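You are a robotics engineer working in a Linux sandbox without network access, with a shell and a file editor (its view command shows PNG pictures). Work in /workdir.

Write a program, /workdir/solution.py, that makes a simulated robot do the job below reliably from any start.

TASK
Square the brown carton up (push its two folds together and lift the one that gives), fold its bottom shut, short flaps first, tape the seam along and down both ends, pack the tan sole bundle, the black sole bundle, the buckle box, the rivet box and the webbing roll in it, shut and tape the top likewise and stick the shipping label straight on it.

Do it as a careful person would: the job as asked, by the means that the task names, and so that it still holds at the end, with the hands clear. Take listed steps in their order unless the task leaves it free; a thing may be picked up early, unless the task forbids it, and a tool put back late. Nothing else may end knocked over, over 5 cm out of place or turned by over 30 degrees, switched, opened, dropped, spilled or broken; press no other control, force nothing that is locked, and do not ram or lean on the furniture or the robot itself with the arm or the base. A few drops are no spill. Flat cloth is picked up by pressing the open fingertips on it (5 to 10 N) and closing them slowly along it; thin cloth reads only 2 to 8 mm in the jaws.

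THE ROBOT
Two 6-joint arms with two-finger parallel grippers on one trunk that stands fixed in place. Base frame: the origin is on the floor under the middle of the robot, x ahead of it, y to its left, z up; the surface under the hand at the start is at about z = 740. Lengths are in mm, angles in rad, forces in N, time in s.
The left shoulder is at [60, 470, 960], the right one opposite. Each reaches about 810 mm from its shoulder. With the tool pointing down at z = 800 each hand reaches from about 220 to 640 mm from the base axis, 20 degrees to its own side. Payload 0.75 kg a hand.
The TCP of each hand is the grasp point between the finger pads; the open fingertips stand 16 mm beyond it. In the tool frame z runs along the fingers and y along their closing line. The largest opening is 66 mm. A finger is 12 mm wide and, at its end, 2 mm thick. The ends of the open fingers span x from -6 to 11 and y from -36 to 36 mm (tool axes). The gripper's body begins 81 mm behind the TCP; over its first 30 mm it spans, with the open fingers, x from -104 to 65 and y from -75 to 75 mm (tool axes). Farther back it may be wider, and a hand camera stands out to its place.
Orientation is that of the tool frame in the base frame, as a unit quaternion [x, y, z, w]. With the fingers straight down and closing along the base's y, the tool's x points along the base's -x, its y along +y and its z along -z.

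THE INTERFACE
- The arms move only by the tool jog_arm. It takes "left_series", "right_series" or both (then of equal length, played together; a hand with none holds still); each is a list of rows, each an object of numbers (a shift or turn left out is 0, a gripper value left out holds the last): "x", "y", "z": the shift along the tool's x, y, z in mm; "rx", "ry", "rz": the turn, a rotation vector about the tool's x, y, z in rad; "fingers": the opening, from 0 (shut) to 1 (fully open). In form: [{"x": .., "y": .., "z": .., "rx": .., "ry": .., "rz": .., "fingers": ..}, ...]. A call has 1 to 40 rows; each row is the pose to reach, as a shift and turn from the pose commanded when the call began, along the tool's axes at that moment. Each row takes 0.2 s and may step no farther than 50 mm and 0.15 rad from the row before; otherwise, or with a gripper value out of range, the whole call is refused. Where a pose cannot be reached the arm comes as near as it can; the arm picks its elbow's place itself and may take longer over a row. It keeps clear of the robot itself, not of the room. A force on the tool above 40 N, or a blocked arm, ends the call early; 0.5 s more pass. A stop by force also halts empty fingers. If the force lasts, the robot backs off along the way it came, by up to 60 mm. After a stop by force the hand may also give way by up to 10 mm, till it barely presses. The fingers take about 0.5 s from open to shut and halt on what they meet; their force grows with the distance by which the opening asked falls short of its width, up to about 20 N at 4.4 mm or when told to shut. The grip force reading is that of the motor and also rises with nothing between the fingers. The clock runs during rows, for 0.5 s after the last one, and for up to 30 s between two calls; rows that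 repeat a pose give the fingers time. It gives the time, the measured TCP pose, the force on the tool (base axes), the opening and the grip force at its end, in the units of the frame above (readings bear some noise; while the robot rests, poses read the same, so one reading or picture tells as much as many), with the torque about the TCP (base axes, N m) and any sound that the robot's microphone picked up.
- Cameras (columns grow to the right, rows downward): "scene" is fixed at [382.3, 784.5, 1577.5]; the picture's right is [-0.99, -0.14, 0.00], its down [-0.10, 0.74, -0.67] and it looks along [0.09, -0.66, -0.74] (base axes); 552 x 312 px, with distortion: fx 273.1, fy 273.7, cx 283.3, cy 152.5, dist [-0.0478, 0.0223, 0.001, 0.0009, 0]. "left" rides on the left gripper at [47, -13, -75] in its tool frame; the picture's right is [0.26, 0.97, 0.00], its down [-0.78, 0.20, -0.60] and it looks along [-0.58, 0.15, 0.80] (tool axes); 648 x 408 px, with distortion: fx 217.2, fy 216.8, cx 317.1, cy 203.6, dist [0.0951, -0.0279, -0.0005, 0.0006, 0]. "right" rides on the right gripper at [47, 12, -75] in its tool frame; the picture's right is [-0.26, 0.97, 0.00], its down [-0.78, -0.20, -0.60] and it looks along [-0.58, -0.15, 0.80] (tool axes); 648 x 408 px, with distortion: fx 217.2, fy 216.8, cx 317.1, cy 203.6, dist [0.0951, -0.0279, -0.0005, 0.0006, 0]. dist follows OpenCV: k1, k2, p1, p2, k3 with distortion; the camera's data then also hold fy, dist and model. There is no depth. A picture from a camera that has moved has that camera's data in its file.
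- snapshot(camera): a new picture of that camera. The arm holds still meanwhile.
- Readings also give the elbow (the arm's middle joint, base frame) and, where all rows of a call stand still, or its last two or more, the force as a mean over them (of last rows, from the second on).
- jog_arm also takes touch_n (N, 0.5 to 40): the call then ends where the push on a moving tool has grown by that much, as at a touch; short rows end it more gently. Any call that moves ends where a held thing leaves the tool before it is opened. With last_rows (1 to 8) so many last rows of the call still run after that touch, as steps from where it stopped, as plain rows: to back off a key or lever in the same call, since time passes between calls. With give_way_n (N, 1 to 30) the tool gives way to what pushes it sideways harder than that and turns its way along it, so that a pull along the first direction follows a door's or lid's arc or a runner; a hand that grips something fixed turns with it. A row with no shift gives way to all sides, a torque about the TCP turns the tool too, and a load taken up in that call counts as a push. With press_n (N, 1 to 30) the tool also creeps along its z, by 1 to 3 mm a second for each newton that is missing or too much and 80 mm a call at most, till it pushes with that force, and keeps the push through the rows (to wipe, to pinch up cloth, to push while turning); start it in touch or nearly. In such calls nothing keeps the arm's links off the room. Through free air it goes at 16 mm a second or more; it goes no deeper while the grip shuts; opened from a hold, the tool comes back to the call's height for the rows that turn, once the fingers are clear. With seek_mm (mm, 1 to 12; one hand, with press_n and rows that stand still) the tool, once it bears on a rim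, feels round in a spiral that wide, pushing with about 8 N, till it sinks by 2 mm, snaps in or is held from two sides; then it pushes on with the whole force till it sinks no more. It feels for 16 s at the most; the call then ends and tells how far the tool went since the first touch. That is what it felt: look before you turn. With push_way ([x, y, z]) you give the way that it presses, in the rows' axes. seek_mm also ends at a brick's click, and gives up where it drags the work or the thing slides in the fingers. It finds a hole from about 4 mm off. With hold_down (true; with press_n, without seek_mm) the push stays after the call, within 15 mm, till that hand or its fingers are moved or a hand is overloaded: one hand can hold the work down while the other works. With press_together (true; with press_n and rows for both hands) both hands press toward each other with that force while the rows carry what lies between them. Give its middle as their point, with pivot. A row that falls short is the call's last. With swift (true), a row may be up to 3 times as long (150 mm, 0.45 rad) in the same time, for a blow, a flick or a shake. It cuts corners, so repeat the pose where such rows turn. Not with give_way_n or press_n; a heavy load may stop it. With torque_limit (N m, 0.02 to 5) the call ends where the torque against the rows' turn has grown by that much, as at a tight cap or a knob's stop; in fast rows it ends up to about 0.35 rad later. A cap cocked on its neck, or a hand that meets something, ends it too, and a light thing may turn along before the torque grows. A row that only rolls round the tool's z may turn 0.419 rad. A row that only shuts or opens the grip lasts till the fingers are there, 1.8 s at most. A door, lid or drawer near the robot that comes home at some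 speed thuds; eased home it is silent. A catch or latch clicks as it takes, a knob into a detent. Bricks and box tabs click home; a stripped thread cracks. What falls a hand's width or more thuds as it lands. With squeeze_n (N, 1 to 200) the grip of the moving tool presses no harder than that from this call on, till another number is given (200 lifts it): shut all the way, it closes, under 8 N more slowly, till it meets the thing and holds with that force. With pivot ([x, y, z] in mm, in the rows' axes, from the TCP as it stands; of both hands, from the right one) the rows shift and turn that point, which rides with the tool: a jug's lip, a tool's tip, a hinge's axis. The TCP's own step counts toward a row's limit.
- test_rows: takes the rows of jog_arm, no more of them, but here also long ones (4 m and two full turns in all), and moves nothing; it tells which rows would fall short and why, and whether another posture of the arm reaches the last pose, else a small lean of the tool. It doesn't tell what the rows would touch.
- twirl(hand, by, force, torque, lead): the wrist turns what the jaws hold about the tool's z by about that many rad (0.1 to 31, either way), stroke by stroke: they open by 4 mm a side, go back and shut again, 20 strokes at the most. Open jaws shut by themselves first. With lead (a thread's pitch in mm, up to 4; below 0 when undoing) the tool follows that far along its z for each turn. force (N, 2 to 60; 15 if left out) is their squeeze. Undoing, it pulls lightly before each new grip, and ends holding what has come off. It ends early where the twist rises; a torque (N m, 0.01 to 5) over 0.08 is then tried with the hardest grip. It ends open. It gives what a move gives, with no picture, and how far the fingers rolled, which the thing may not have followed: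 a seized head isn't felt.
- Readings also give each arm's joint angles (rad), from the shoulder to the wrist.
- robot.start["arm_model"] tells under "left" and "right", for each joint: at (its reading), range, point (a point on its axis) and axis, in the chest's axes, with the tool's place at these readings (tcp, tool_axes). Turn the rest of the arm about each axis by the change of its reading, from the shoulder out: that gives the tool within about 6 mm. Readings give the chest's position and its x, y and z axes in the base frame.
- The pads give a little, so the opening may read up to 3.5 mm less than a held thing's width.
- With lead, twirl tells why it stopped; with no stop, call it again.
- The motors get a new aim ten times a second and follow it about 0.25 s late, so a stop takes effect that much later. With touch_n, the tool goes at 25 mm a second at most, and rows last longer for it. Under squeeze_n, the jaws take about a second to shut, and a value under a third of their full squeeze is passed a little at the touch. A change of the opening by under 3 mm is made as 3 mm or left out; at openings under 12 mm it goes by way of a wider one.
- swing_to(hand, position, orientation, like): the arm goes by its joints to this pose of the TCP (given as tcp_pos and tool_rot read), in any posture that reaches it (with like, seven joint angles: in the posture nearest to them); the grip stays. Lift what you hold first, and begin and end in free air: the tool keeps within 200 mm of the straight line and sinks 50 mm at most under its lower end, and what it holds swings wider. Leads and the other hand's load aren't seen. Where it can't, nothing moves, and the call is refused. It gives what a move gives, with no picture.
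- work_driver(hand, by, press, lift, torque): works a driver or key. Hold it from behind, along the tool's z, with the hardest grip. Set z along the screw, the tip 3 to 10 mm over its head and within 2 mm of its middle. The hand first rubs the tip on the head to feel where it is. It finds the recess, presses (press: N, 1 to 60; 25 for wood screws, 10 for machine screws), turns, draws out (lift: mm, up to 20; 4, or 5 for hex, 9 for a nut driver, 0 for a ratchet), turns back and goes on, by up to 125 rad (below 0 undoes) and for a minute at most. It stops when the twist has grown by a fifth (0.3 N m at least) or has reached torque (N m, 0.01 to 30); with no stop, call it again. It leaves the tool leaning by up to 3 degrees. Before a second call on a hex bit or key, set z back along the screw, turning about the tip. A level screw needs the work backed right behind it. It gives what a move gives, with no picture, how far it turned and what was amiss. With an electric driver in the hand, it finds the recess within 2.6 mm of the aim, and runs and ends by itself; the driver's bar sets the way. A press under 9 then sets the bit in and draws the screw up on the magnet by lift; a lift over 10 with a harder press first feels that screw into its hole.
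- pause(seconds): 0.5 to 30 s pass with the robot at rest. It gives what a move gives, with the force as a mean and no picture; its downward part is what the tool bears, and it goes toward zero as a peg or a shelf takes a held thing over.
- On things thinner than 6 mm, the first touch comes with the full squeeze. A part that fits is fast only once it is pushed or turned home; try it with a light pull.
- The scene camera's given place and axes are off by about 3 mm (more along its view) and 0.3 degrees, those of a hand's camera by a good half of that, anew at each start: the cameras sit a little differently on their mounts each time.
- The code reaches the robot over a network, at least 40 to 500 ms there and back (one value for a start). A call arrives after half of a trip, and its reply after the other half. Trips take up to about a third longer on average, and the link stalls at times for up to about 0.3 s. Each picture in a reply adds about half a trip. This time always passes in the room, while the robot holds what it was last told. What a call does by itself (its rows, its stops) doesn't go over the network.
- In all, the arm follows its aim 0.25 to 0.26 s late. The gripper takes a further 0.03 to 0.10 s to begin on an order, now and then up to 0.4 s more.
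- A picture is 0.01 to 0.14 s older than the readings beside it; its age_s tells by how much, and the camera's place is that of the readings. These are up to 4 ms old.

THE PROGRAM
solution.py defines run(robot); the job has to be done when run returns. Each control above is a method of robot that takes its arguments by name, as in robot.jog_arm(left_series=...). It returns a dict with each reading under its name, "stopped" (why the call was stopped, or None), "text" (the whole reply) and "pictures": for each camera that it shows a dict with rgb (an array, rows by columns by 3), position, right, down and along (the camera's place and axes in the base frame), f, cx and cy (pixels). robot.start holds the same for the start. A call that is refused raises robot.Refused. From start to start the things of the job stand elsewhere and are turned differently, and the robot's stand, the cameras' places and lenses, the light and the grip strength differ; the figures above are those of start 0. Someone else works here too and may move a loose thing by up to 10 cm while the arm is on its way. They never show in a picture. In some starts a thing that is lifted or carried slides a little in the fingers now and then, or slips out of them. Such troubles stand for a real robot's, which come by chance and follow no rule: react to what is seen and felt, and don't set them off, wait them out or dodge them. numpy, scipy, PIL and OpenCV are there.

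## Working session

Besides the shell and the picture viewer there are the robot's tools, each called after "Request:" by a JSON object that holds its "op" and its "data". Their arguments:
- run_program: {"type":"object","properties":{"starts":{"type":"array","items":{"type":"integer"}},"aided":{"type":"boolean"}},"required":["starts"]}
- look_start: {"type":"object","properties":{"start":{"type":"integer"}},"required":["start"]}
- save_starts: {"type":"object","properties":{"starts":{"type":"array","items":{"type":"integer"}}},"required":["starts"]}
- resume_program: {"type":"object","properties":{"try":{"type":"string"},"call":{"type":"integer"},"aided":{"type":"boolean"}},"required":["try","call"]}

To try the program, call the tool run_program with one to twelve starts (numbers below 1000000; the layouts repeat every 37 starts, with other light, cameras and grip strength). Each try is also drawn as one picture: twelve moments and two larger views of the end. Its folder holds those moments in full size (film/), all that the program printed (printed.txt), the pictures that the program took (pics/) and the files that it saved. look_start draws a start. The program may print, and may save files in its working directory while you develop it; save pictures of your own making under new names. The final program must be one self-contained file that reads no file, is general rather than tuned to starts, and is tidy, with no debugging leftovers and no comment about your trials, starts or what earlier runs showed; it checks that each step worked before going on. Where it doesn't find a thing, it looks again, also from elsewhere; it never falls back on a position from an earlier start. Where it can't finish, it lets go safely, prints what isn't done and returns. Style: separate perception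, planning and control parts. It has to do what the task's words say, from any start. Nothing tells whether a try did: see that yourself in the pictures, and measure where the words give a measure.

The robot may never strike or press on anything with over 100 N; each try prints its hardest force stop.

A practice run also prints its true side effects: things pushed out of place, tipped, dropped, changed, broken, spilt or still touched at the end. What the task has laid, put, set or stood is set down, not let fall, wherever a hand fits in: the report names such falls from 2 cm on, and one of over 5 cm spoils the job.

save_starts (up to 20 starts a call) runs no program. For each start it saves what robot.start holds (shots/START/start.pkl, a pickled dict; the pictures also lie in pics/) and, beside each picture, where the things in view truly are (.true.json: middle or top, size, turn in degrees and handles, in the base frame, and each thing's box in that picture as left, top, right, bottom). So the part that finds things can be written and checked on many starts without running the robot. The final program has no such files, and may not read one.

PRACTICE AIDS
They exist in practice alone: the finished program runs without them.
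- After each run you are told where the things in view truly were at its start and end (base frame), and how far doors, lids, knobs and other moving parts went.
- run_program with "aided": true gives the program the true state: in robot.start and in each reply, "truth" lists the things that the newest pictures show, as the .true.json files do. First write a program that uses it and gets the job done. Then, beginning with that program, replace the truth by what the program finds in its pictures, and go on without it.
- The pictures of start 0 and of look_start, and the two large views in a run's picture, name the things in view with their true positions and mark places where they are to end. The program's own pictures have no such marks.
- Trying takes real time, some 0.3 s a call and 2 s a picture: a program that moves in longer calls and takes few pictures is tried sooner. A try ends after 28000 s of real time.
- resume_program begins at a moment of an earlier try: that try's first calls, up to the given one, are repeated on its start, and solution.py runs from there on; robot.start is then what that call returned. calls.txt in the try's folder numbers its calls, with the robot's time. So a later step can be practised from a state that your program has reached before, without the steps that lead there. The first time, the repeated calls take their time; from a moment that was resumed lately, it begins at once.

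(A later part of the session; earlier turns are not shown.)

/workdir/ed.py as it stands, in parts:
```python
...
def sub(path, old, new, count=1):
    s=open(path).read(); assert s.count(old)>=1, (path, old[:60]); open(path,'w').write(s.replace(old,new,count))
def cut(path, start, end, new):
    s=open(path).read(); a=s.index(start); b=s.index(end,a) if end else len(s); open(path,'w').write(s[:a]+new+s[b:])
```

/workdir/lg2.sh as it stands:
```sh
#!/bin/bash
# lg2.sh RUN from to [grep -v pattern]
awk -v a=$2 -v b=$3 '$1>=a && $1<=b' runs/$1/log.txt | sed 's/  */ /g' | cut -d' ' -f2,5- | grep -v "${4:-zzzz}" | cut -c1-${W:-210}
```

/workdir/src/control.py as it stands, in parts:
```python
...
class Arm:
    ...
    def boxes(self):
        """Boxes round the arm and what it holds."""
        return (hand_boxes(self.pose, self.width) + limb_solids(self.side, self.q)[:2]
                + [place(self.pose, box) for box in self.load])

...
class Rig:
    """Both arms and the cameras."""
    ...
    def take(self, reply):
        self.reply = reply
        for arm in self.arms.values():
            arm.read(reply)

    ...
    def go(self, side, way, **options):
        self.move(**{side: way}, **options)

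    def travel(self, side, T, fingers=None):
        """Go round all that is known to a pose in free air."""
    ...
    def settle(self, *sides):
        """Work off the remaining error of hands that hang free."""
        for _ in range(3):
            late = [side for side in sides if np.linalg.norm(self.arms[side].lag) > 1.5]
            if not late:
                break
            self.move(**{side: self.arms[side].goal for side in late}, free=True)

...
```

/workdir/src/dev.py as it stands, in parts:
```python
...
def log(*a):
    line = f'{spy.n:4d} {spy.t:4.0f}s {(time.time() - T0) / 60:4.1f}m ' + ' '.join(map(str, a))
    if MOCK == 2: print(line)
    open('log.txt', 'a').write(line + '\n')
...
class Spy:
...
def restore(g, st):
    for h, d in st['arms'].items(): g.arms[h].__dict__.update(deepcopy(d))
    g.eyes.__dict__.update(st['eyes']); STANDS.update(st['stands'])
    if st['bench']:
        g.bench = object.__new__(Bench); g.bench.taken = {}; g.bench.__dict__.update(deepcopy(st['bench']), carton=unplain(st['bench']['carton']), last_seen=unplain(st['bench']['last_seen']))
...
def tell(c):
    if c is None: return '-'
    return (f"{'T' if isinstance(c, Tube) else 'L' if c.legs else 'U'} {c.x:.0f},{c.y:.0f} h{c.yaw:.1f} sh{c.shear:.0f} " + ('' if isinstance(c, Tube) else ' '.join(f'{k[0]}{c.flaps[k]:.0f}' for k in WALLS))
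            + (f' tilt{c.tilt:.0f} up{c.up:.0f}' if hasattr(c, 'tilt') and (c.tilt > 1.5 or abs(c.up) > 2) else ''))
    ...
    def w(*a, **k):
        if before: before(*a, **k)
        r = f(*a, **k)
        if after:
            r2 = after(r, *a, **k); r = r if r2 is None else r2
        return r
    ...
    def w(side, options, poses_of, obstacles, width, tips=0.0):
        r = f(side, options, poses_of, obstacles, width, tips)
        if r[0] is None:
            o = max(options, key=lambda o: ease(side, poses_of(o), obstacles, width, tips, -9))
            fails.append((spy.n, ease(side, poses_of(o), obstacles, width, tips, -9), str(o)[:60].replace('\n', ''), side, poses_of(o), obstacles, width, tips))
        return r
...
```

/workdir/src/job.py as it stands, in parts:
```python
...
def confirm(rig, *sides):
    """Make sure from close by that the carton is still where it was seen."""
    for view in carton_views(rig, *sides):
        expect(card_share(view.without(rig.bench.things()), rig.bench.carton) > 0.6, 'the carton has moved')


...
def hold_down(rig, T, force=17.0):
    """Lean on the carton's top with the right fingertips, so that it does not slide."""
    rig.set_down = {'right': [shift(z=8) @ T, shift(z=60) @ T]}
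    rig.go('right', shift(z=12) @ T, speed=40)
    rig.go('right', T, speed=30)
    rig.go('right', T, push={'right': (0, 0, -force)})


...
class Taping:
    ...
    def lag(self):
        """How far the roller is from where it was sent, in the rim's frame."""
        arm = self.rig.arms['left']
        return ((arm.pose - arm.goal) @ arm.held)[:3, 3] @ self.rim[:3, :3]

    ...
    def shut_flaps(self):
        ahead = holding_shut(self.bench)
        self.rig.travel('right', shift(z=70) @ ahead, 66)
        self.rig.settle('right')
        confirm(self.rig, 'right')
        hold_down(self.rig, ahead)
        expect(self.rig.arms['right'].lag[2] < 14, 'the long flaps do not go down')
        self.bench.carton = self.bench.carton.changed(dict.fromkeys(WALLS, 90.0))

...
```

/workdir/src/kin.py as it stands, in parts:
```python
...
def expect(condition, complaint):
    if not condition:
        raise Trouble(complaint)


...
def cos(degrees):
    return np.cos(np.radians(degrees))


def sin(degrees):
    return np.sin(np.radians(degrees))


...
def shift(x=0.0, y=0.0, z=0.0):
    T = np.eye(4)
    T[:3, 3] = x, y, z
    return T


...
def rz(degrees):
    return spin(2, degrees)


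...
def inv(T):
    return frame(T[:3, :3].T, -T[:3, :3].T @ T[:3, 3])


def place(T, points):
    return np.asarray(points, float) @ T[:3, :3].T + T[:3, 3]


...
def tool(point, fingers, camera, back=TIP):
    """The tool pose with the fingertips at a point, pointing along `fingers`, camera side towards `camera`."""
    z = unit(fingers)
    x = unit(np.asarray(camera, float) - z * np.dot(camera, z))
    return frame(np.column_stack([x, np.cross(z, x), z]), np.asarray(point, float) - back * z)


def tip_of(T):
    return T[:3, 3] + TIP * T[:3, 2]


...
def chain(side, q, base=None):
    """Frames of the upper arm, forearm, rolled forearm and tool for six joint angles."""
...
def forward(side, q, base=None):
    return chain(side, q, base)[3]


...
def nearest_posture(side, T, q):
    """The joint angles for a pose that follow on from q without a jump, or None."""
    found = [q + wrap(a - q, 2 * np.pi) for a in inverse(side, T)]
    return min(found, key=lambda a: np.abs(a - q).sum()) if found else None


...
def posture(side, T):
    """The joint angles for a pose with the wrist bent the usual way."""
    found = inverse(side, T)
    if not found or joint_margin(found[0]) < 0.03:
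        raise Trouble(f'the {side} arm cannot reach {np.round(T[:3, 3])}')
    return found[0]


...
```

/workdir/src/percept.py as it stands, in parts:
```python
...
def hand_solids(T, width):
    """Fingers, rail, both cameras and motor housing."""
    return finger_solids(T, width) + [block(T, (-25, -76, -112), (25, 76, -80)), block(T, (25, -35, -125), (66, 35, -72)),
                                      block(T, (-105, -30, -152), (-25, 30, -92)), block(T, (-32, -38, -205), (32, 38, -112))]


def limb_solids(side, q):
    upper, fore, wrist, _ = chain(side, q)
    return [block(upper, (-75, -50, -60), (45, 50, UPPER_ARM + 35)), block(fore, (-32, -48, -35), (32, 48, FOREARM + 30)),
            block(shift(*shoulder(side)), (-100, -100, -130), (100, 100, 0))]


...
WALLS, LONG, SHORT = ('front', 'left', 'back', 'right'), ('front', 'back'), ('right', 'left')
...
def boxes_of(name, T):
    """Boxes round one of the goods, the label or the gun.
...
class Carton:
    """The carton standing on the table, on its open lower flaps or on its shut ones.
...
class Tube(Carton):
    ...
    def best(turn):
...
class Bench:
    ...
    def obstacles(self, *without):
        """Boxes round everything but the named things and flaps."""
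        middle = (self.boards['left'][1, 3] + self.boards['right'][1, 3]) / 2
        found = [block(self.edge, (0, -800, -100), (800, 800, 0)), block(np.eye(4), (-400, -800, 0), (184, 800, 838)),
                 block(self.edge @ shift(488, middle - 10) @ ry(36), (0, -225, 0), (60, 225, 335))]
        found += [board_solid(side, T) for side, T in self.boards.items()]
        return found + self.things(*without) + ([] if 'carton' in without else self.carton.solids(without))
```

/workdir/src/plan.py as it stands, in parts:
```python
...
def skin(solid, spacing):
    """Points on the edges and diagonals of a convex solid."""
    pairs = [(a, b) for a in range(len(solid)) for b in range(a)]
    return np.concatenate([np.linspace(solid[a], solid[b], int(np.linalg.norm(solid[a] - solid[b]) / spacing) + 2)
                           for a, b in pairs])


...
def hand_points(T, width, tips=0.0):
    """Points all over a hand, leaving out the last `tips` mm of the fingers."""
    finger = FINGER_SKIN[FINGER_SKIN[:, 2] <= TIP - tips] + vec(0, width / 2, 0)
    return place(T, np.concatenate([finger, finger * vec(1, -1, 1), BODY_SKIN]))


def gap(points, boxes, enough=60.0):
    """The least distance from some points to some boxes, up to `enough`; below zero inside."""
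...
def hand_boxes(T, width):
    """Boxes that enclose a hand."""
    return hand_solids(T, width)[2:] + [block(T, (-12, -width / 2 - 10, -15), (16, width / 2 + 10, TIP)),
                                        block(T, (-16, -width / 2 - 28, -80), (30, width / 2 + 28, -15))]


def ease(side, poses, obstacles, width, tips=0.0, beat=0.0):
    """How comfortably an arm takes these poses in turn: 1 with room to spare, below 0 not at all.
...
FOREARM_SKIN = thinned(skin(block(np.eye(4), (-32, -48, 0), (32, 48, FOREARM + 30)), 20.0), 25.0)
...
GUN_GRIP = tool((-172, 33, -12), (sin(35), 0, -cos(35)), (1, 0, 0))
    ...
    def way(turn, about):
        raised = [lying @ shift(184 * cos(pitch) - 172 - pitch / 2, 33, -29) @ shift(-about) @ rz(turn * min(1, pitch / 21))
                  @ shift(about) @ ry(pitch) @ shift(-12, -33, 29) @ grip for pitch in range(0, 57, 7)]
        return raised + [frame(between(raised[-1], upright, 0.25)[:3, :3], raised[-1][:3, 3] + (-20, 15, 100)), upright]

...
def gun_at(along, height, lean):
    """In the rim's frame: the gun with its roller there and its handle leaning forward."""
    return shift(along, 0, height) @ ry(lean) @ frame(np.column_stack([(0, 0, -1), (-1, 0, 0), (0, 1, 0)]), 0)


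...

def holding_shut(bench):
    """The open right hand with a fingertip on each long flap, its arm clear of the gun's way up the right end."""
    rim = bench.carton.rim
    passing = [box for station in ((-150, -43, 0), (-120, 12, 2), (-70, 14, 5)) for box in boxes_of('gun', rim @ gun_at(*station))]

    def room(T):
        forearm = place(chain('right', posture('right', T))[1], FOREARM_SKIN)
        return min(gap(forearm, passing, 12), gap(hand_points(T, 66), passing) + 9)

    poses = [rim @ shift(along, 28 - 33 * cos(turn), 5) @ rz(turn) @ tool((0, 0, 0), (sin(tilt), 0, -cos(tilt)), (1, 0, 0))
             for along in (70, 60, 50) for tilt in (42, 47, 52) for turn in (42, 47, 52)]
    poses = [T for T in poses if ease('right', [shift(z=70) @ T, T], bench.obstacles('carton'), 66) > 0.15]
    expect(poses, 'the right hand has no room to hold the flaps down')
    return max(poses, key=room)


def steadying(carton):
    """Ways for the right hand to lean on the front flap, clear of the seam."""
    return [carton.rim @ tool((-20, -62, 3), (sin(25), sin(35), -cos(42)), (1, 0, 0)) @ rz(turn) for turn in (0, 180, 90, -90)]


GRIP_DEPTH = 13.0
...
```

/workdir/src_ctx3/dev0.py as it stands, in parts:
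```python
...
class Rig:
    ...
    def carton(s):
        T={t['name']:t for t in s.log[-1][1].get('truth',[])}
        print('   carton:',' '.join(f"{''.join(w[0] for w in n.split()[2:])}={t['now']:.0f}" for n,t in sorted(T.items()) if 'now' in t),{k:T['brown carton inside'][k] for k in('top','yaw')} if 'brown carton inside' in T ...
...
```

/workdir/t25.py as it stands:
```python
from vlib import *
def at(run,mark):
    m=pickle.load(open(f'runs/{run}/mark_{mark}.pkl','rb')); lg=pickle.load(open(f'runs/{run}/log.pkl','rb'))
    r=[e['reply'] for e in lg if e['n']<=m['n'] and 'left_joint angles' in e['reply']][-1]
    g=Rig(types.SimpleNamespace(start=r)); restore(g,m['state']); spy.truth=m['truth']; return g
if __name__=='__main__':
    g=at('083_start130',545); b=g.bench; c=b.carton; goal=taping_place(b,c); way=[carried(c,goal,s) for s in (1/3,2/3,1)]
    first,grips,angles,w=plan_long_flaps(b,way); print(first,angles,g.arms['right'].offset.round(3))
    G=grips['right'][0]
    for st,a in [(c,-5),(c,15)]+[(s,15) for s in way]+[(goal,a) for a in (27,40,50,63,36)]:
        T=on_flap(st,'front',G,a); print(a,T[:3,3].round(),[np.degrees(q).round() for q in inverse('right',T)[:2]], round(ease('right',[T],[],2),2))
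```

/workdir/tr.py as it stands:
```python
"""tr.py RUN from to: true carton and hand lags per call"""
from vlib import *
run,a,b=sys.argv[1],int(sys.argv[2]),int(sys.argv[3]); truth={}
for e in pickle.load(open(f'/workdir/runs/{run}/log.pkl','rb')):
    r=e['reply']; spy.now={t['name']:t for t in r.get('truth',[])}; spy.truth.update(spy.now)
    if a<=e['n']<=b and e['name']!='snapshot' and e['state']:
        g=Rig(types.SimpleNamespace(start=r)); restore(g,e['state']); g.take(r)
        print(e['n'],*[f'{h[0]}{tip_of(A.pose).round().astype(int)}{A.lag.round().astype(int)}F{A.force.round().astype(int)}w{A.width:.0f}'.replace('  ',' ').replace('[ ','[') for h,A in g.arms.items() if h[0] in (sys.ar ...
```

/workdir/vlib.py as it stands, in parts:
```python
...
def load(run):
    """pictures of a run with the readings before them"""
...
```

```bash
cd /workdir && grep -l "meet the other arm" runs/0[78]*/log.txt; grep -h "meet the other arm" runs/0[78]*/log.txt | cut -c1-260; W=200 ./lg2.sh 085_start183 630 660; grep -n "def hand_solids" -A22 src/percept.py; grep -n "def limb_solids" -A10 src/percept.py
```

```text
runs/085_start183/log.txt
 646 1112s 23.4m    !! left hand out of reach, approached as far as the arm can: row 4 (row 4: the arm would meet the other arm; short by 10.0 mm and 0.0 rad) / heard: rip
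 759 1307s 27.6m    !! left hand out of reach, approached as far as the arm can: row 4 (row 4: the arm would meet the other arm; short by 6.0 mm and 0.0 rad) / heard: rip
631 gun [1. 0. 2.] TRUE -1 -6
635 share right 0.95 
635 share scene 1.00 U 388,-36 h45.5 sh90 f50 l87 b50 r87
644 roller [-128. -1. -41.] lean 0 lag[-2. -1. 2.] F[-5. -8. -5.] w21.8 TRUE [-129. -3. -39.] lean 0 U 388,-37 h45.5 sh90 f90 l90 b90 r90
645 !! heard: rip
645 roller [-115. -2. -42.] lean -1 lag[11. -2. 1.] F[-9. -2. -5.] w22.2 TRUE [-126. -6. -40.] lean 2 U 388,-37 h45.5 sh90 f90 l90 b90 r90
646 !! left hand out of reach, approached as far as the arm can: row 4 (row 4: the arm would meet the other arm; short by 10.0 mm and 0.0 rad) / heard: rip
646 TROUBLE a move was stopped: short of its goal ['tape_seam', 'run', 'up', 'roll', 'go', 'move', 'play']
646 > recover
649 grip r tip[435 17 904] lag[ 3 -1 -4] F[ 1 1 -2] w66
651 held U 388,-37 h45.6 sh90 f53 l87 b53 r87 l tip[ 289 -155 991] lag[-5 -3 3] F[ 2 -1 -6] w22 r tip[432 -15 941] lag[ 2 0 -4] F[4 4 0] w66
651 > put_back left
652 INHAND gun [ 2. -1. 7.] tilt 90 w 21.8
652 !! heard: snap
656 INHAND gun [6. 4. 4.] tilt 9 w 21.8
660 grip l tip[423 184 772] lag[ 1 -14 6] F[ 1 -1 -3] w46
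52:def hand_solids(T, width):
53-    """Fingers, rail, both cameras and motor housing."""
54-    return finger_solids(T, width) + [block(T, (-25, -76, -112), (25, 76, -80)), block(T, (25, -35, -125), (66, 35, -72)),
55-                                      block(T, (-105, -30, -152), (-25, 30, -92)), block(T, (-32, -38, -205), (32, 38, -112))]
56-
57-
58-def limb_solids(side, q):
59-    upper, fore, wrist, _ = chain(side, q)
60-    return [block(upper, (-75, -50, -60), (45, 50, UPPER_ARM + 35)), block(fore, (-32, -48, -35), (32, 48, FOREARM + 30)),
61-            block(shift(*shoulder(side)), (-100, -100, -130), (100, 100, 0))]
62-
63-
64-class View:
65-    """A picture, its camera, and how strongly each pixel shows each colour."""
66-
67-    def __init__(self, picture, balance=None):
68-        self.pose = frame(np.column_stack([picture[k] for k in ('right', 'down', 'along')]), picture['position'])
69-        self.lens = np.array([[picture['f'], 0, picture['cx']], [0, picture['fy'], picture['cy']], [0, 0, 1]])
70-        self.dist = np.array(picture['dist'], float)
71-        self.rgb = picture['rgb'].astype(np.float32)
72-        self.shape = self.rgb.shape[:2]
73-        self.hidden = np.zeros(self.shape, np.uint8)
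74-        self.balance = self.table_balance() if balance is None else balance
58:def limb_solids(side, q):
59-    upper, fore, wrist, _ = chain(side, q)
60-    return [block(upper, (-75, -50, -60), (45, 50, UPPER_ARM + 35)), block(fore, (-32, -48, -35), (32, 48, FOREARM + 30)),
61-            block(shift(*shoulder(side)), (-100, -100, -130), (100, 100, 0))]
62-
63-
64-class View:
65-    """A picture, its camera, and how strongly each pixel shows each colour."""
66-
67-    def __init__(self, picture, balance=None):
68-        self.pose = frame(np.column_stack([picture[k] for k in ('right', 'down', 'along')]), picture['position'])
```

```bash
cd /workdir && cat > t32.py <<'E'
from vlib import *
def parts(h,q,w): 
    T=forward(h,q); return dict(zip(('f1','f2','rail','cam1','cam2','motor','upper','fore'),hand_solids(T,w)+limb_solids(h,q)[:2]))
for run in sorted(sum([glob.glob('runs/'+a) for a in sys.argv[1:]],[])):
    lg=pickle.load(open(run+'/log.pkl','rb')); best=None
    for e in lg:
        r=e['reply']
        if e['state'] and 'left_joint angles' in r and e['name']=='jog_arm':
            A=e['state']['arms']; on=A['right']['push'][2]<-16 and A['left']['holds']=='gun' and r['right_grip_width']>50
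            if on:
                g=Rig(types.SimpleNamespace(start=r)); restore(g,e['state']); g.take(r)
                P={h:parts(h,nearest_posture(h,a.command,a.q) if h=='left' else a.q,a.width) for h,a in g.arms.items()}
                d=min((gap(skin(P['left'][a],15.),[P['right'][b]],150),a,b) for a in ('rail','cam1','cam2','motor','fore','upper') for b in ('rail','cam1','cam2','motor','fore','upper'))
                if best is None or d<best[0]: best=(d,e['n'],'other arm' in r['text'],tell(g.bench.carton)[:20], np.degrees(g.arms['right'].q).round())
            elif best: print(run[5:],round(best[0][0]),best[0][1:],*best[1:]); best=None
E
python t32.py '085_start18*' '085_start20*' '084_start1[678]*' 2>&1 | cut -c1-200
```

```text
084_start160 86 ('rail', 'fore') 249 False L 383,-19 h46.0 sh90 [ 44.  36.  70.  41.  46. 118.]
084_start166 93 ('rail', 'upper') 378 False L 418,-12 h50.7 sh90 [ 37.  47.  50.  55.  64. 100.]
084_start166 86 ('rail', 'fore') 501 False L 417,-16 h46.4 sh88 [ 41.  44.  55.  39.  59. 114.]
084_start166 81 ('cam2', 'fore') 865 False U 418,-19 h49.4 sh91 [37. 52. 58. 61. 57. 89.]
084_start166 68 ('cam2', 'fore') 942 False U 408,1 h47.1 sh91 f [ 44.  49.  61.  44.  46. 111.]
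084_start171 75 ('rail', 'fore') 283 False L 382,-10 h47.3 sh90 [ 46.  38.  67.  39.  49. 116.]
084_start177 80 ('rail', 'fore') 274 False L 382,-11 h47.1 sh90 [ 45.  38.  66.  37.  48. 120.]
084_start179 73 ('cam2', 'fore') 294 False L 382,-37 h45.3 sh90 [ 43.  33.  75.  37.  48. 114.]
084_start179 70 ('cam2', 'fore') 370 False L 380,-34 h45.8 sh90 [ 44.  33.  76.  36.  48. 114.]
084_start182 94 ('rail', 'fore') 286 False L 383,-14 h47.1 sh89 [ 41.  39.  65.  46.  55. 112.]
084_start183 70 ('rail', 'fore') 281 False L 383,-34 h46.2 sh89 [ 45.  34.  73.  36.  48. 114.]
085_start182 150 ('cam1', 'cam1') 272 False L 384,-21 h46.3 sh90 [ 41.  36.  66.  48.  54. 112.]
085_start182 95 ('cam2', 'fore') 314 False L 392,-30 h44.7 sh90 [ 40.  36.  67.  48.  54. 111.]
085_start182 109 ('rail', 'rail') 398 False L 398,-19 h36.6 sh89 [ 41.  35.  72.  41.  43. 125.]
085_start182 106 ('rail', 'rail') 475 False L 397,-21 h36.8 sh89 [ 41.  34.  73.  42.  43. 125.]
085_start182 61 ('cam2', 'fore') 853 False U 385,-19 h48.0 sh91 [ 42.  44.  69.  54.  48. 101.]
085_start182 95 ('cam2', 'fore') 930 False U 388,-2 h38.9 sh91  [ 44.  42.  74.  50.  36. 115.]
085_start183 74 ('rail', 'fore') 251 False L 381,-37 h44.4 sh90 [ 45.  33.  75.  36.  46. 116.]
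085_start183 47 ('cam2', 'fore') 639 False U 385,-35 h46.1 sh90 [ 45.  41.  77.  44.  39. 103.]
085_start183 50 ('cam2', 'fore') 752 False U 386,-45 h43.8 sh90 [ 44.  39.  81.  45.  38. 103.]
085_start201 150 ('cam1', 'cam1') 274 False L 383,-15 h48.7 sh89 [ 43.  41.  59.  44.  62. 108.]
085_start201 85 ('rail', 'fore') 321 False L 390,-23 h49.4 sh89 [40. 40. 65. 50. 61. 99.]
085_start201 95 ('rail', 'fore') 478 False L 380,-14 h43.2 sh88 [ 45.  35.  72.  39.  48. 120.]
085_start201 69 ('cam2', 'fore') 848 False U 385,-16 h48.0 sh91 [ 42.  45.  70.  48.  49. 101.]
085_start201 68 ('cam2', 'fore') 917 False U 385,-16 h47.9 sh91 [ 42.  44.  70.  47.  49. 102.]
085_start204 81 ('rail', 'fore') 261 False L 383,-34 h45.3 sh90 [ 43.  36.  69.  39.  54. 111.]
085_start204 60 ('cam2', 'fore') 652 False U 385,-37 h46.2 sh90 [ 42.  43.  74.  46.  47. 100.]
085_start207 90 ('cam2', 'fore') 266 False L 382,-17 h45.4 sh90 [ 44.  36.  70.  41.  47. 114.]
085_start207 64 ('cam2', 'fore') 655 False U 384,-17 h47.5 sh90 [44. 44. 69. 50. 47. 99.]
085_start207 80 ('cam2', 'fore') 761 False U 388,-9 h38.8 sh89  [ 46.  42.  75.  46.  35. 111.]
085_start207 84 ('cam2', 'fore') 830 False U 388,-9 h38.8 sh89  [ 45.  42.  75.  46.  35. 111.]
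```

```bash
cd /workdir && cat > t33.py <<'E'
from vlib import *
for legs,x,y,h in ((False,385,-37,46),(False,385,-45,44),(False,385,-18,47),(True,382,-37,45)):
    c=Carton(x,y,h,90,legs,dict.fromkeys(WALLS,90.)); rim=c.rim
    st=((-150,-43,0),(-105,-43,0),(-105,-20,0),(-110,2,0),(-120, 12, 2), (-70, 14, 5))
    passing=[b for s in ((-150,-43,0),(-120,12,2),(-70,14,5)) for b in boxes_of('gun',rim@gun_at(*s))]
    print(tell(c))
    for along in (70,80,60):
      for tilt in (35,42,47,52):
        for turn in (42,47,52,60):
            T=rim@shift(along,0,5)@rz(turn)@tool((0,0,0),(sin(tilt),0,-cos(tilt)),(1,0,0))
            if ease('right',[T],[],66)<0.1: continue
            fore=place(chain('right',posture('right',T))[1],FOREARM_SKIN)
            if along==70 or tilt==47: print(' ',along,tilt,turn,'gun',round(gap(fore,passing)),round(gap(hand_points(T,66),passing)),'hand',[round(gap(fore,hand_boxes(rim@gun_at(*s)@GUN_GRIP,22),150)) for s in st],[round(gap(hand_points(T,66),hand_boxes(rim@gun_at(*s)@GUN_GRIP,22),150)) for s in st[-2:]])
E
python t33.py | head -50
```

```text
U 385,-37 h46.0 sh90 f90 l90 b90 r90
  70 35 42 gun 13 14 hand [47, 47, 35, 17, 13, 14] [83, 40]
  70 35 47 gun 16 14 hand [53, 53, 36, 21, 19, 21] [94, 49]
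  70 35 52 gun 18 15 hand [56, 56, 38, 27, 23, 27] [104, 58]
  70 35 60 gun 23 18 hand [60, 59, 42, 32, 29, 34] [108, 67]
  70 42 42 gun 15 5 hand [54, 54, 35, 24, 22, 29] [83, 41]
  70 42 47 gun 21 5 hand [60, 56, 39, 31, 29, 36] [94, 52]
  70 42 52 gun 27 6 hand [66, 57, 42, 36, 34, 42] [104, 62]
  70 42 60 gun 34 15 hand [69, 60, 49, 43, 41, 48] [111, 71]
  70 47 42 gun 20 -3 hand [53, 49, 36, 30, 29, 34] [82, 50]
  70 47 47 gun 28 -1 hand [59, 55, 42, 37, 36, 42] [94, 60]
  70 47 52 gun 34 2 hand [64, 58, 47, 43, 42, 48] [106, 70]
  70 47 60 gun 41 15 hand [70, 63, 55, 50, 49, 56] [113, 76]
  70 52 42 gun 27 -5 hand [50, 47, 38, 36, 38, 42] [84, 62]
  70 52 47 gun 34 -4 hand [57, 55, 46, 44, 43, 50] [97, 72]
  70 52 52 gun 40 3 hand [64, 59, 53, 49, 50, 56] [109, 76]
  70 52 60 gun 48 15 hand [71, 67, 61, 57, 58, 65] [116, 83]
  80 47 42 gun 20 7 hand [54, 50, 35, 30, 29, 34] [90, 52]
  80 47 47 gun 27 7 hand [60, 53, 41, 36, 35, 41] [102, 64]
  80 47 52 gun 33 11 hand [65, 56, 47, 42, 40, 48] [113, 75]
  80 47 60 gun 39 24 hand [68, 63, 54, 49, 50, 55] [122, 81]
  60 47 42 gun 22 -8 hand [54, 46, 37, 30, 30, 36] [75, 48]
  60 47 47 gun 28 -7 hand [58, 56, 43, 37, 37, 43] [86, 57]
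  60 47 52 gun 34 -2 hand [64, 60, 48, 44, 42, 50] [98, 67]
  60 47 60 gun 42 7 hand [71, 64, 56, 51, 49, 58] [105, 72]
U 385,-45 h44.0 sh90 f90 l90 b90 r90
  70 35 42 gun 17 14 hand [50, 50, 39, 21, 16, 16] [83, 40]
  70 35 47 gun 20 14 hand [56, 56, 40, 25, 22, 22] [94, 49]
  70 35 52 gun 22 15 hand [61, 60, 41, 30, 27, 28] [104, 58]
  70 35 60 gun 27 18 hand [66, 63, 47, 36, 34, 36] [108, 67]
  70 42 42 gun 18 5 hand [58, 55, 39, 27, 26, 30] [83, 41]
  70 42 47 gun 24 5 hand [64, 59, 42, 33, 32, 38] [94, 52]
  70 42 52 gun 30 6 hand [70, 61, 46, 40, 38, 45] [104, 62]
  70 42 60 gun 38 15 hand [75, 64, 53, 47, 45, 52] [111, 71]
  70 47 42 gun 23 -3 hand [57, 50, 40, 33, 32, 36] [82, 50]
  70 47 47 gun 31 -1 hand [62, 58, 45, 40, 39, 44] [94, 60]
  70 47 52 gun 37 2 hand [69, 62, 51, 47, 45, 51] [106, 70]
  70 47 60 gun 45 15 hand [75, 67, 59, 54, 53, 59] [113, 76]
  70 52 42 gun 29 -5 hand [54, 48, 42, 39, 40, 43] [84, 62]
  70 52 47 gun 38 -4 hand [60, 58, 49, 47, 46, 52] [97, 72]
  70 52 52 gun 44 3 hand [68, 63, 56, 53, 53, 58] [109, 76]
  70 52 60 gun 52 15 hand [76, 70, 65, 60, 60, 67] [116, 83]
  80 47 42 gun 23 7 hand [57, 53, 38, 33, 33, 36] [90, 52]
  80 47 47 gun 30 7 hand [64, 56, 44, 40, 39, 44] [102, 64]
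  80 47 52 gun 37 11 hand [69, 60, 50, 46, 44, 50] [113, 75]
  80 47 60 gun 44 24 hand [75, 66, 58, 53, 53, 58] [122, 81]
  60 47 42 gun 25 -8 hand [58, 47, 39, 33, 33, 38] [75, 48]
  60 47 47 gun 31 -7 hand [62, 57, 46, 41, 40, 44] [86, 57]
  60 47 52 gun 38 -2 hand [67, 63, 51, 47, 46, 52] [98, 67]
  60 47 60 gun 46 7 hand [76, 68, 59, 55, 53, 61] [105, 72]
```

```bash
cd /workdir && cat ed.py && python - <<'E'
from ed import *
cut(L,'def holding_shut(bench):','def steadying(carton):','''def holding_shut(bench):
    """The open right hand's way down on the long flaps, a fingertip on each.

    It lands nearly square to the seam, clear of the gap between them, and turns its arm out of the gun's way as they close."""
    rim = bench.carton.rim
    guns = [rim @ gun_at(*station) for station in ((-150, -43, 0), (-120, 12, 2), (-70, 14, 5))]
    gun, hand = ([box for T in guns for box in boxes(T)] for boxes in (partial(boxes_of, 'gun'), lambda T: hand_boxes(T @ GUN_GRIP, 22)))

    def room(way):
        forearm = place(chain('right', posture('right', way[-1]))[1], FOREARM_SKIN)
        return min(gap(forearm, gun, 12), gap(forearm, hand) - 24, gap(hand_points(way[-1], 66), gun) + 9)

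    ways = [[rim @ shift(along, 0, height) @ rz(turn) @ tool((0, 0, 0), (sin(tilt), 0, -cos(tilt)), (1, 0, 0))
             for height, turn in ((75, 20), (34, 20), (17, last), (5, last))]
            for along in (68, 60, 50) for tilt in (42, 47, 52) for last in (47, 52)]
    ways = [way for way in ways if ease('right', way, bench.obstacles('carton'), 66) > 0.15]
    expect(ways, 'the right hand has no room to hold the flaps down')
    return max(ways, key=room)


''')
sub(J,'''        ahead = holding_shut(self.bench)
        self.rig.travel('right', shift(z=70) @ ahead, 66)
        self.rig.settle('right')
        confirm(self.rig, 'right')
        hold_down(self.rig, ahead)
        expect(self.rig.arms['right'].lag[2] < 14, 'the long flaps do not go down')
''','''        above, *way, down = holding_shut(self.bench)
        self.rig.travel('right', above, 66)
        self.rig.settle('right')
        confirm(self.rig, 'right')
        self.rig.go('right', way, speed=40)
        hold_down(self.rig, down)
        expect(self.rig.arms['right'].lag[2] < 6, 'the long flaps do not go down')
''')
E
cat > t33.py <<'E'
from t25 import *
g=at('085_start183','s12'); b=g.bench
for legs in (False,True):
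  for x,y,h in ((385,-37,46),(385,-45,42),(385,-18,47),(418,-12,50),(418,-19,44),(400,0,52),(370,-40,38),(440,-20,46),(400,-60,46)):
    b.carton=Carton(x,y,h,90,legs,dict.fromkeys(WALLS,50.))
    try: w=holding_shut(b); T=inv(b.carton.rim)@w[-1]; print(legs,x,y,h,tip_of(T).round(),round(np.degrees(np.arccos(-T[2,2]))),round(np.degrees(np.arctan2(T[1,2],T[0,2]))),round(ease('right',w,[],66),2))
    except Trouble as e: print(legs,x,y,h,e)
E
python t33.py
```

```text
K,P,L,C,J,D=(f'/workdir/src/{n}.py' for n in ('kin','percept','plan','control','job','dev'))
def sub(path, old, new, count=1):
    s=open(path).read(); assert s.count(old)>=1, (path, old[:60]); open(path,'w').write(s.replace(old,new,count))
def cut(path, start, end, new):
    s=open(path).read(); a=s.index(start); b=s.index(end,a) if end else len(s); open(path,'w').write(s[:a]+new+s[b:])
False 385 -37 46 [68.  0.  5.] 47 52 0.93
False 385 -45 42 [68. -0.  5.] 42 47 1.0
False 385 -18 47 [68. -0.  5.] 42 52 1.0
False 418 -12 50 [68.  0.  5.] 52 52 0.89
False 418 -19 44 [68. -0.  5.] 42 52 1.0
False 400 0 52 [68. -0.  5.] 52 52 0.92
False 370 -40 38 [68. -0.  5.] 42 47 0.64
False 440 -20 46 [68.  0.  5.] 47 52 0.82
False 400 -60 46 [68.  0.  5.] 47 52 1.0
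True 385 -37 46 [68.  0.  5.] 47 52 1.0
True 385 -45 42 [68. -0.  5.] 42 47 1.0
True 385 -18 47 [68. -0.  5.] 42 52 1.0
True 418 -12 50 [68.  0.  5.] 52 52 1.0
True 418 -19 44 [68. -0.  5.] 42 52 1.0
True 400 0 52 [68. -0.  5.] 52 52 1.0
True 370 -40 38 [68. -0.  5.] 42 47 0.31
True 440 -20 46 [68.  0.  5.] 52 52 1.0
True 400 -60 46 [68.  0.  5.] 47 52 1.0
```

```bash
cd /workdir && python - <<'E'
from ed import *
sub(L,"((75, 20), (34, 20), (17, last), (5, last))","((75, 20), (34, 20), (5, last))")
sub(J,"above, *way, down = holding_shut","above, landed, down = holding_shut")
sub(J,"self.rig.go('right', way, speed=40)\n        hold_down","self.rig.go('right', landed, speed=40)\n        hold_down")
E
W=170 ./lg2.sh 085_start166 100 260 'share\|grip\|refine' | head -60; python tr.py 085_start166 150 175
```

```text
103 SEEN T 471,35 h-1.0 sh57 (0.80) TRUE T 472,38 h-0.9 sh57 
103 > stand_carton L 415,45 h88.0 sh80 f0 l0 b0 r0
117 done L 416,49 h88.3 sh80 f-0 l0 b-1 r0 tilt2 up-1
123 SEEN L 417,46 h89.4 sh84 f-2 l-3 b3 r2 (0.71) TRUE L 416,49 h88.2 sh80 f-0 l0 b-1 r0 tilt2 up-1
123 == 2 folding the bottom shut
123 > fold_short_flap right
136 held L 411,101 h90.2 sh115 f-2 l0 b-1 r5 tilt2 up-1 l tip[336 116 970] lag[ 1 0 -1] F[1 1 3] w2 r tip[400 -27 903] lag[18 -9 13] F[ 7 4 13] w0
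139 done L 405,113 h92.6 sh92 f-0 l0 b-1 r1 tilt2 up-1
145 SEEN L 408,123 h93.3 sh90 f-3 l1 b-0 r6 (0.80) TRUE L 407,125 h92.5 sh89 f-0 l0 b-1 r1 tilt2 up-1
145 TROUBLE the right short flap has sprung back ['fold_shut']
145 > recover
150 done L 407,125 h92.5 sh89 f-0 l0 b-1 r1 tilt2 up-1
155 SEEN L 409,124 h93.7 sh91 f-4 l-0 b3 r3 (0.79) TRUE L 407,125 h92.4 sh89 f-0 l0 b-1 r1 tilt2 up-1
155 > stand_carton L 415,45 h88.0 sh91 f-4 l-0 b3 r3
170 done L 418,47 h87.8 sh88 f-1 l0 b-1 r1 tilt2 up-1
176 SEEN L 419,44 h88.5 sh91 f-3 l-0 b3 r4 (0.77) TRUE L 418,47 h87.8 sh88 f-1 l0 b-1 r1 tilt2 up-1
176 > bend (20, -15)
185 held L 419,43 h88.2 sh89 f14 l0 b11 r1 l tip[378 43 969] lag[-4 -3 -2] F[-9 3 0] w55 r tip[464 38 963] lag[ 8 -5 -8] F[10 4 -2] w55
188 held L 419,54 h91.6 sh88 f-12 l0 b-11 r1 l tip[302 46 989] lag[ 3 2 -2] F[ 9 -3 -1] w55 r tip[535 49 986] lag[-5 4 -4] F[-12 -5 -2] w55
189 done L 415,50 h92.8 sh88 f-1 l0 b-1 r1 tilt2 up-1
196 SEEN L 416,48 h93.4 sh90 f-5 l-1 b1 r4 (0.79) TRUE L 415,51 h92.8 sh88 f-1 l0 b-1 r1 tilt2 up-1
196 > fold_short_flap right
208 held L 398,98 h93.7 sh123 f-3 l0 b-1 r4 tilt2 up-1 l tip[326 102 971] lag[ 0 -2 0] F[0 2 1] w2 r tip[398 -33 899] lag[ 18 -12 8] F[2 2 8] w0
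211 done L 398,106 h96.6 sh91 f-0 l0 b-1 r1 tilt2 up-1
217 SEEN L 399,117 h97.3 sh89 f-2 l-1 b50 r4 (0.71) TRUE L 400,121 h96.7 sh88 f-0 l0 b-1 r1 tilt2 up-1
217 TROUBLE the right short flap has sprung back ['fold_shut']
217 > recover
222 done L 400,121 h96.7 sh88 f-0 l0 b-1 r1 tilt2 up-1
227 SEEN L 402,121 h97.5 sh90 f-5 l-0 b50 r5 (0.73) TRUE L 400,121 h96.6 sh88 f-0 l0 b-1 r1 tilt2 up-1
227 > bend (20, -15)
238 held L 425,128 h95.7 sh87 f0 l0 b-1 r1 l tip[436 124 977] lag[-2 2 -4] F[-2 3 -3] w54 r tip[368 116 981] lag[ 3 -2 0] F[-8 -6 0] w53
241 held L 398,133 h43.7 sh114 f-2 l-4 b-8 r-3 tilt9 up11 l tip[527 140 984] lag[4 6 2] F[-4 1 0] w54 r tip[269 108 973] lag[-12 1 -9] F[4 6 0] w54
242 done L 413,135 h47.8 sh92 f-1 l-0 b-6 r-1
249 SEEN L 413,131 h48.6 sh92 f1 l-2 b-3 r-1 (0.74) TRUE L 413,135 h47.8 sh92 f-1 l-0 b-6 r-1
249 > stand_carton L 415,45 h88.0 sh92 f1 l-2 b-3 r-1
150 l[472 317 1048][0 1 0]F[-5 0 0]w66 r[352 -232 1031][0 0 0]F[0 1 -2]w66 L 407,125 h92.5 sh89 f-0 l0 b-1 r1 tilt2 up-1
151 l[444 353 1024][0 0 -1]F[5 1 0]w66 r[352 -232 1031][0 0 1]F[0 1 -3]w66 L 407,125 h92.5 sh89 f-0 l0 b-1 r1 tilt2 up-1
152 l[444 353 1023][-1 0 -1]F[4 0 0]w66 r[341 -109 1006][-1 1 -1]F[-3 -1 0]w66 L 407,125 h92.4 sh89 f-0 l0 b-1 r1 tilt2 up-1
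156 l[329 379 1051][-1 -1 1]F[3 0 2]w66 r[341 -108 1007][0 2 0]F[-1 -2 0]w66 L 407,125 h92.4 sh89 f-0 l0 b-1 r1 tilt2 up-1
157 l[329 379 1051][-1 -1 1]F[3 0 1]w66 r[327  83 1010][3 -3 3]F[-3 -6 -3]w40 L 407,125 h92.5 sh89 f-0 l0 b-1 r1 tilt2 up-1
158 l[328 379 1050][-2 -1 0]F[2 0 1]w66 r[323  88 1008][-1 1 1]F[-4 -6 -1]w40 L 407,125 h92.5 sh89 f-0 l0 b-1 r1 tilt2 up-1
159 l[328 379 1050][-2 -1 0]F[2 -1 0]w66 r[324  88 1009][0 1 2]F[1 2 1]w40 L 407,125 h92.5 sh89 f-0 l0 b-1 r1 tilt2 up-1
160 l[328 379 1051][-2 -1 1]F[2 -1 1]w66 r[324  87 1007][0 0 0]F[3 4 1]w40 L 407,125 h92.5 sh89 f-0 l0 b-1 r1 tilt2 up-1
163 l[328 379 1051][-2 -1 1]F[2 -1 1]w66 r[326 115 964][2 -2 -1]F[-4 -7 -2]w40 L 407,125 h92.5 sh89 f-0 l0 b-1 r1 tilt2 up-1
164 l[328 379 1050][-2 -1 0]F[2 -1 1]w66 r[326 115 964][1 -1 -1]F[-2 -5 -1]w2 L 412,126 h93.3 sh88 f-2 l0 b-1 r1 tilt2 up-1
165 l[328 379 1050][-2 -1 0]F[2 0 1]w66 r[326 115 963][1 -1 -2]F[-2 -3 0]w2 L 412,126 h93.5 sh88 f-2 l0 b-1 r1 tilt2 up-1
166 l[328 380 1050][-2 0 0]F[2 0 1]w66 r[330 48 972][0 2 -7]F[3 6 -1]w2 L 415,49 h88.2 sh88 f-2 l0 b-1 r1 tilt1 up7
167 l[328 380 1050][-2 0 0]F[2 0 0]w66 r[330 45 969][0 -1 -3]F[4 6 -2]w2 L 415,48 h88.2 sh88 f-2 l0 b-1 r1 tilt1 up4
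168 l[328 380 1050][-2 0 0]F[2 0 1]w66 r[331 46 963][1 -1 0]F[2 3 6]w2 L 418,47 h87.8 sh88 f-2 l0 b-1 r1 tilt2 up-1
169 l[328 379 1051][-2 -1 1]F[0 -1 1]w66 r[331 45 963][1 -1 0]F[-2 -2 0]w30 L 418,47 h87.8 sh88 f-1 l0 b-1 r1 tilt2 up-1
170 l[328 379 1051][-2 -1 1]F[1 0 0]w66 r[325  18 1004][-1 0 1]F[2 5 0]w30 L 418,47 h87.8 sh88 f-1 l0 b-1 r1 tilt2 up-1
171 l[452 276 1024][0 2 -1]F[-4 0 0]w66 r[326  16 1005][0 -1 2]F[3 4 0]w30 L 418,47 h87.8 sh88 f-1 l0 b-1 r1 tilt2 up-1
172 l[453 276 1024][1 1 0]F[-5 -1 0]w66 r[318 -40 1086][-1 0 1]F[-1 0 -2]w30 L 418,47 h87.8 sh88 f-1 l0 b-1 r1 tilt2 up-1
173 l[453 276 1025][1 2 0]F[-4 1 0]w66 r[347 -189 1008][-2 0 1]F[4 2 0]w66 L 418,47 h87.8 sh88 f-1 l0 b-1 r1 tilt2 up-1
```

```bash
cd /workdir && python tr.py 085_start166 127 139; python tr.py 085_start166 200 211; echo; python tr.py 085_start221 126 140; echo; python tr.py 085_start212 126 150 | head -14; cat t2.py
```

```text
128 l[333 115 970][-2 -1 0]F[0 0 2]w30 r[349 -189 1004][0 0 -3]F[0 0 1]w66 L 416,49 h88.3 sh80 f-0 l0 b-1 r0 tilt2 up-1
129 l[333 114 970][-2 -2 -1]F[0 0 5]w2 r[349 -189 1004][0 0 -3]F[-1 1 1]w66 L 413,50 h89.5 sh80 f-1 l0 b-1 r0 tilt2 up-1
130 l[333 114 970][-2 -2 -1]F[-1 0 4]w2 r[349 -189 1004][0 0 -3]F[0 0 1]w66 L 413,50 h89.5 sh80 f-1 l0 b-1 r0 tilt2 up-1
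131 l[333 114 970][-2 -2 -1]F[0 -1 3]w2 r[353 -83 973][0 -1 1]F[-4 -5 0]w0 L 413,50 h89.4 sh80 f-1 l0 b-1 r0 tilt2 up-1
132 l[333 114 970][-2 -2 -1]F[1 -1 4]w2 r[354 -80 973][1 1 1]F[-4 -5 -1]w0 L 413,50 h89.4 sh80 f-1 l0 b-1 r0 tilt2 up-1
133 l[333 114 970][-2 -2 -1]F[1 1 3]w2 r[352 -81 971][-1 0 0]F[2 1 2]w0 L 413,50 h89.4 sh80 f-1 l0 b-1 r0 tilt2 up-1
134 l[335 116 970][0 1 -1]F[0 3 5]w2 r[383 -22 945][10 -9 4]F[-5 -13  2]w0 L 413,99 h90.1 sh113 f-3 l0 b-1 r12 tilt2 up-1
135 l[336 116 970][1 0 -1]F[2 0 4]w2 r[399 -26 903][17 -9 13]F[8 6 13]w0 L 411,102 h90.2 sh116 f-2 l0 b-1 r5 tilt2 up-1
136 l[336 116 970][1 0 -1]F[1 1 3]w2 r[400 -27 903][18 -9 13]F[7 4 13]w0 L 411,101 h90.2 sh115 f-2 l0 b-1 r5 tilt2 up-1
137 l[334 115 970][-1 -1 -1]F[1 1 3]w2 r[383 -26 950][4 -2 -5]F[8 7 0]w0 L 410,98 h89.7 sh114 f-0 l0 b-1 r4 tilt2 up-0
138 l[333 115 969][-2 -1 -2]F[0 0 1]w18 r[383 -28 951][3 -3 -5]F[7 7 0]w0 L 407,105 h91.9 sh100 f-0 l0 b-1 r1 tilt2 up-1
139 l[334 145 1012][0 1 1]F[0 0 -3]w18 r[382 -27 951][3 -3 -5]F[7 6 0]w0 L 405,113 h92.6 sh92 f-0 l0 b-1 r1 tilt2 up-1
202 l[325 102 970][-2 -1 -1]F[-1 0 1]w30 r[352 -190 1006][0 0 -1]F[3 1 0]w66 L 416,50 h92.8 sh88 f-1 l0 b-1 r1 tilt2 up-1
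203 l[326 102 971][-1 -1 0]F[-1 0 2]w2 r[352 -190 1007][0 0 -1]F[1 2 -1]w66 L 413,51 h93.6 sh87 f-2 l0 b-1 r1 tilt2 up-0
204 l[326 102 970][-1 -2 0]F[1 1 2]w2 r[352 -190 1007][0 0 -1]F[2 1 -1]w66 L 413,51 h93.6 sh87 f-2 l0 b-1 r1 tilt2 up-0
205 l[326 101 971][-1 -2 0]F[-1 0 2]w2 r[365 -87 971][-1 0 -1]F[-4 -4 -1]w0 L 413,50 h93.5 sh87 f-2 l0 b-1 r1 tilt2 up-0
206 l[326 102 970][0 -1 0]F[-1 3 0]w2 r[382 -26 943][10 -8 2]F[-5 -8 -1]w0 L 395,102 h93.7 sh127 f-2 l0 b-1 r6 tilt2 up-1
207 l[326 102 970][-1 -1 -1]F[0 1 2]w2 r[398 -32 898][18 -11  7]F[7 6 12]w0 L 398,99 h93.8 sh124 f-3 l0 b-1 r4 tilt2 up-1
208 l[326 102 971][0 -2 0]F[0 2 1]w2 r[398 -33 899][18 -12  8]F[2 2 8]w0 L 398,98 h93.7 sh123 f-3 l0 b-1 r4 tilt2 up-1
209 l[325 102 970][-2 -2 -1]F[-2 1 0]w2 r[385 -32 948][5 -4 -7]F[6 4 0]w0 L 401,94 h93.2 sh120 f-1 l0 b-1 r5 tilt4 up1
210 l[324 101 970][-2 -2 -1]F[-2 1 0]w18 r[384 -32 951][4 -3 -5]F[6 5 0]w0 L 399,95 h96.2 sh100 f-1 l0 b-1 r1 tilt2 up-1
211 l[324 131 1013][2 -1 1]F[0 -1 -2]w18 r[384 -32 951][4 -3 -5]F[5 6 1]w0 L 398,106 h96.6 sh91 f-0 l0 b-1 r1 tilt2 up-1

126 l[302  59 1013][-2 0 0]F[-1 2 -2]w30 r[314 -278 1008][0 1 1]F[1 0 0]w66 L 384,-39 h88.0 sh80 f0 l-0 b-0 r0
127 l[305  58 1013][1 -1 0]F[3 -5 1]w30 r[314 -278 1008][0 1 1]F[2 1 -1]w66 L 384,-39 h88.0 sh80 f0 l-0 b-0 r0
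130 l[304 30 970][1 1 -1]F[-3 4 -1]w30 r[314 -278 1008][0 1 1]F[2 0 -1]w66 L 384,-39 h88.0 sh80 f0 l-0 b-0 r0
131 l[304 29 970][1 0 -1]F[-3 3 0]w2 r[314 -278 1008][0 1 1]F[1 -1 -1]w66 L 383,-39 h88.2 sh80 f-0 l-0 b-0 r0
132 l[304 29 971][1 0 0]F[-2 3 0]w2 r[314 -278 1008][0 1 1]F[2 2 -1]w66 L 383,-40 h88.3 sh80 f-0 l-0 b-0 r0
133 l[305 27 971][2 -1 0]F[-2 3 1]w2 r[317 -172 970][0 -1 0]F[-3 -2 -2]w0 L 384,-40 h88.0 sh80 f-0 l-0 b-0 r0
134 l[310 31 970][7 2 -1]F[0 8 1]w2 r[348 -114 950][10 -13  9]F[-4 -14 11]w0 L 393,-10 h89.4 sh98 f-2 l-0 b-0 r29
135 l[310 31 969][6 2 -2]F[-1 1 0]w2 r[359 -101 921][13 5 31]F[0 0 0]w0 L 393,-22 h90.4 sh88 f-1 l-0 b-0 r94
136 l[310 31 970][7 2 -1]F[4 -5 1]w2 r[360 -100 926][1 1 5]F[0 1 -1]w0 L 393,-22 h90.1 sh88 f-1 l-0 b-0 r86
137 l[310 31 971][7 3 0]F[3 -4 0]w2 r[361 -99 928][1 2 7]F[0 2 -1]w16 L 392,-24 h89.4 sh88 f-1 l-0 b-0 r86
138 l[310 32 970][7 3 -1]F[4 -4 0]w2 r[375 -118 983][3 -1 16]F[0 0 -2]w16 L 392,-24 h89.4 sh88 f-1 l-0 b-0 r68
139 l[309 32 970][6 3 -1]F[2 -4 0]w18 r[375 -117 984][3 -1 17]F[1 -1 -2]w16 L 392,-24 h89.4 sh88 f-1 l-0 b-0 r68
140 l[310  63 1010][6 5 -2]F[-1 0 -2]w18 r[375 -117 984][3 -1 17]F[1 0 -2]w16 L 392,-24 h89.4 sh88 f-1 l-0 b-0 r68

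126 l[306  54 1013][1 0 -1]F[1 -1 -2]w30 r[313 -278 1009][-1 1 1]F[3 0 0]w66 L 383,-48 h88.1 sh81 f0 l0 b1 r-0
129 l[302 24 971][-1 0 0]F[-1 2 1]w30 r[313 -278 1009][-1 1 1]F[3 0 0]w66 L 383,-48 h88.1 sh81 f0 l0 b1 r-0
130 l[303 22 972][-1 -2 1]F[-1 2 1]w2 r[312 -278 1008][-2 1 1]F[2 0 0]w66 L 383,-48 h88.4 sh81 f-0 l0 b1 r-0
131 l[303 22 972][-1 -2 1]F[-1 2 1]w2 r[312 -278 1008][-2 1 1]F[2 1 -1]w66 L 383,-48 h88.4 sh81 f0 l0 b1 r-0
132 l[302 22 971][-1 -3 0]F[0 1 2]w2 r[317 -177 971][1 -3 -1]F[-3 -3 -2]w0 L 382,-49 h88.7 sh81 f0 l0 b1 r-0
133 l[302 22 971][-1 -3 0]F[0 2 2]w2 r[316 -174 970][1 1 -1]F[-4 -3 -1]w0 L 382,-49 h88.7 sh82 f0 l0 b1 r-0
134 l[302 22 971][-1 -3 0]F[-1 1 1]w2 r[316 -175 972][1 0 1]F[5 3 1]w0 L 382,-49 h88.7 sh82 f0 l0 b1 r-0
135 l[306 23 971][3 -1 0]F[0 4 2]w2 r[338 -110 947][0 -4 7]F[-6 -10  8]w0 L 390,-27 h90.3 sh94 f-1 l0 b1 r51
136 l[306 23 971][3 -1 0]F[2 0 -1]w2 r[346 -117 887][0 -6 -3]F[-1 5 5]w0 L 389,-38 h89.8 sh86 f-1 l0 b1 r139
137 l[306 22 972][2 -2 1]F[1 2 2]w2 r[346 -117 887][-1 -6 -4]F[0 4 8]w0 L 389,-39 h89.9 sh86 f-1 l0 b1 r140
138 l[303 21 972][0 -3 1]F[1 1 1]w2 r[341 -119 950][-3 -2 -6]F[1 1 -1]w0 L 384,-41 h88.4 sh88 f-0 l0 b1 r85
139 l[302 21 971][-2 -3 0]F[-1 2 1]w18 r[341 -119 951][-3 -2 -5]F[0 1 -3]w0 L 384,-41 h88.4 sh88 f-0 l0 b1 r85
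140 l[306  51 1012][1 -2 0]F[1 -2 -2]w18 r[341 -119 952][-3 -1 -4]F[0 1 -1]w0 L 384,-41 h88.4 sh88 f-0 l0 b1 r85
141 l[305  52 1055][0 -1 -2]F[0 0 -2]w18 r[341 -119 952][-3 -1 -4]F[2 1 -1]w0 L 384,-41 h88.4 sh88 f-0 l0 b1 r85
from vlib import *
import sys
def pics(run,ns,path='v/a.png',cols=3,scale=1):
    S=[s for s in load(run) if s['n'] in ns]; ims=[]
    for s in S:
        v=view_of(s); r=rig_of(s)
        im=draw(v,[('card',r.bench.carton.solids())],scale); cv2.putText(im,f"{s['n']} {s['cam']}",(5,15),0,.5,(0,255,255),1); ims.append(im)
    tile(ims,cols,path)
if __name__=='__main__':
    pics(sys.argv[1],[int(a) for a in sys.argv[2:]],cols=2)
```

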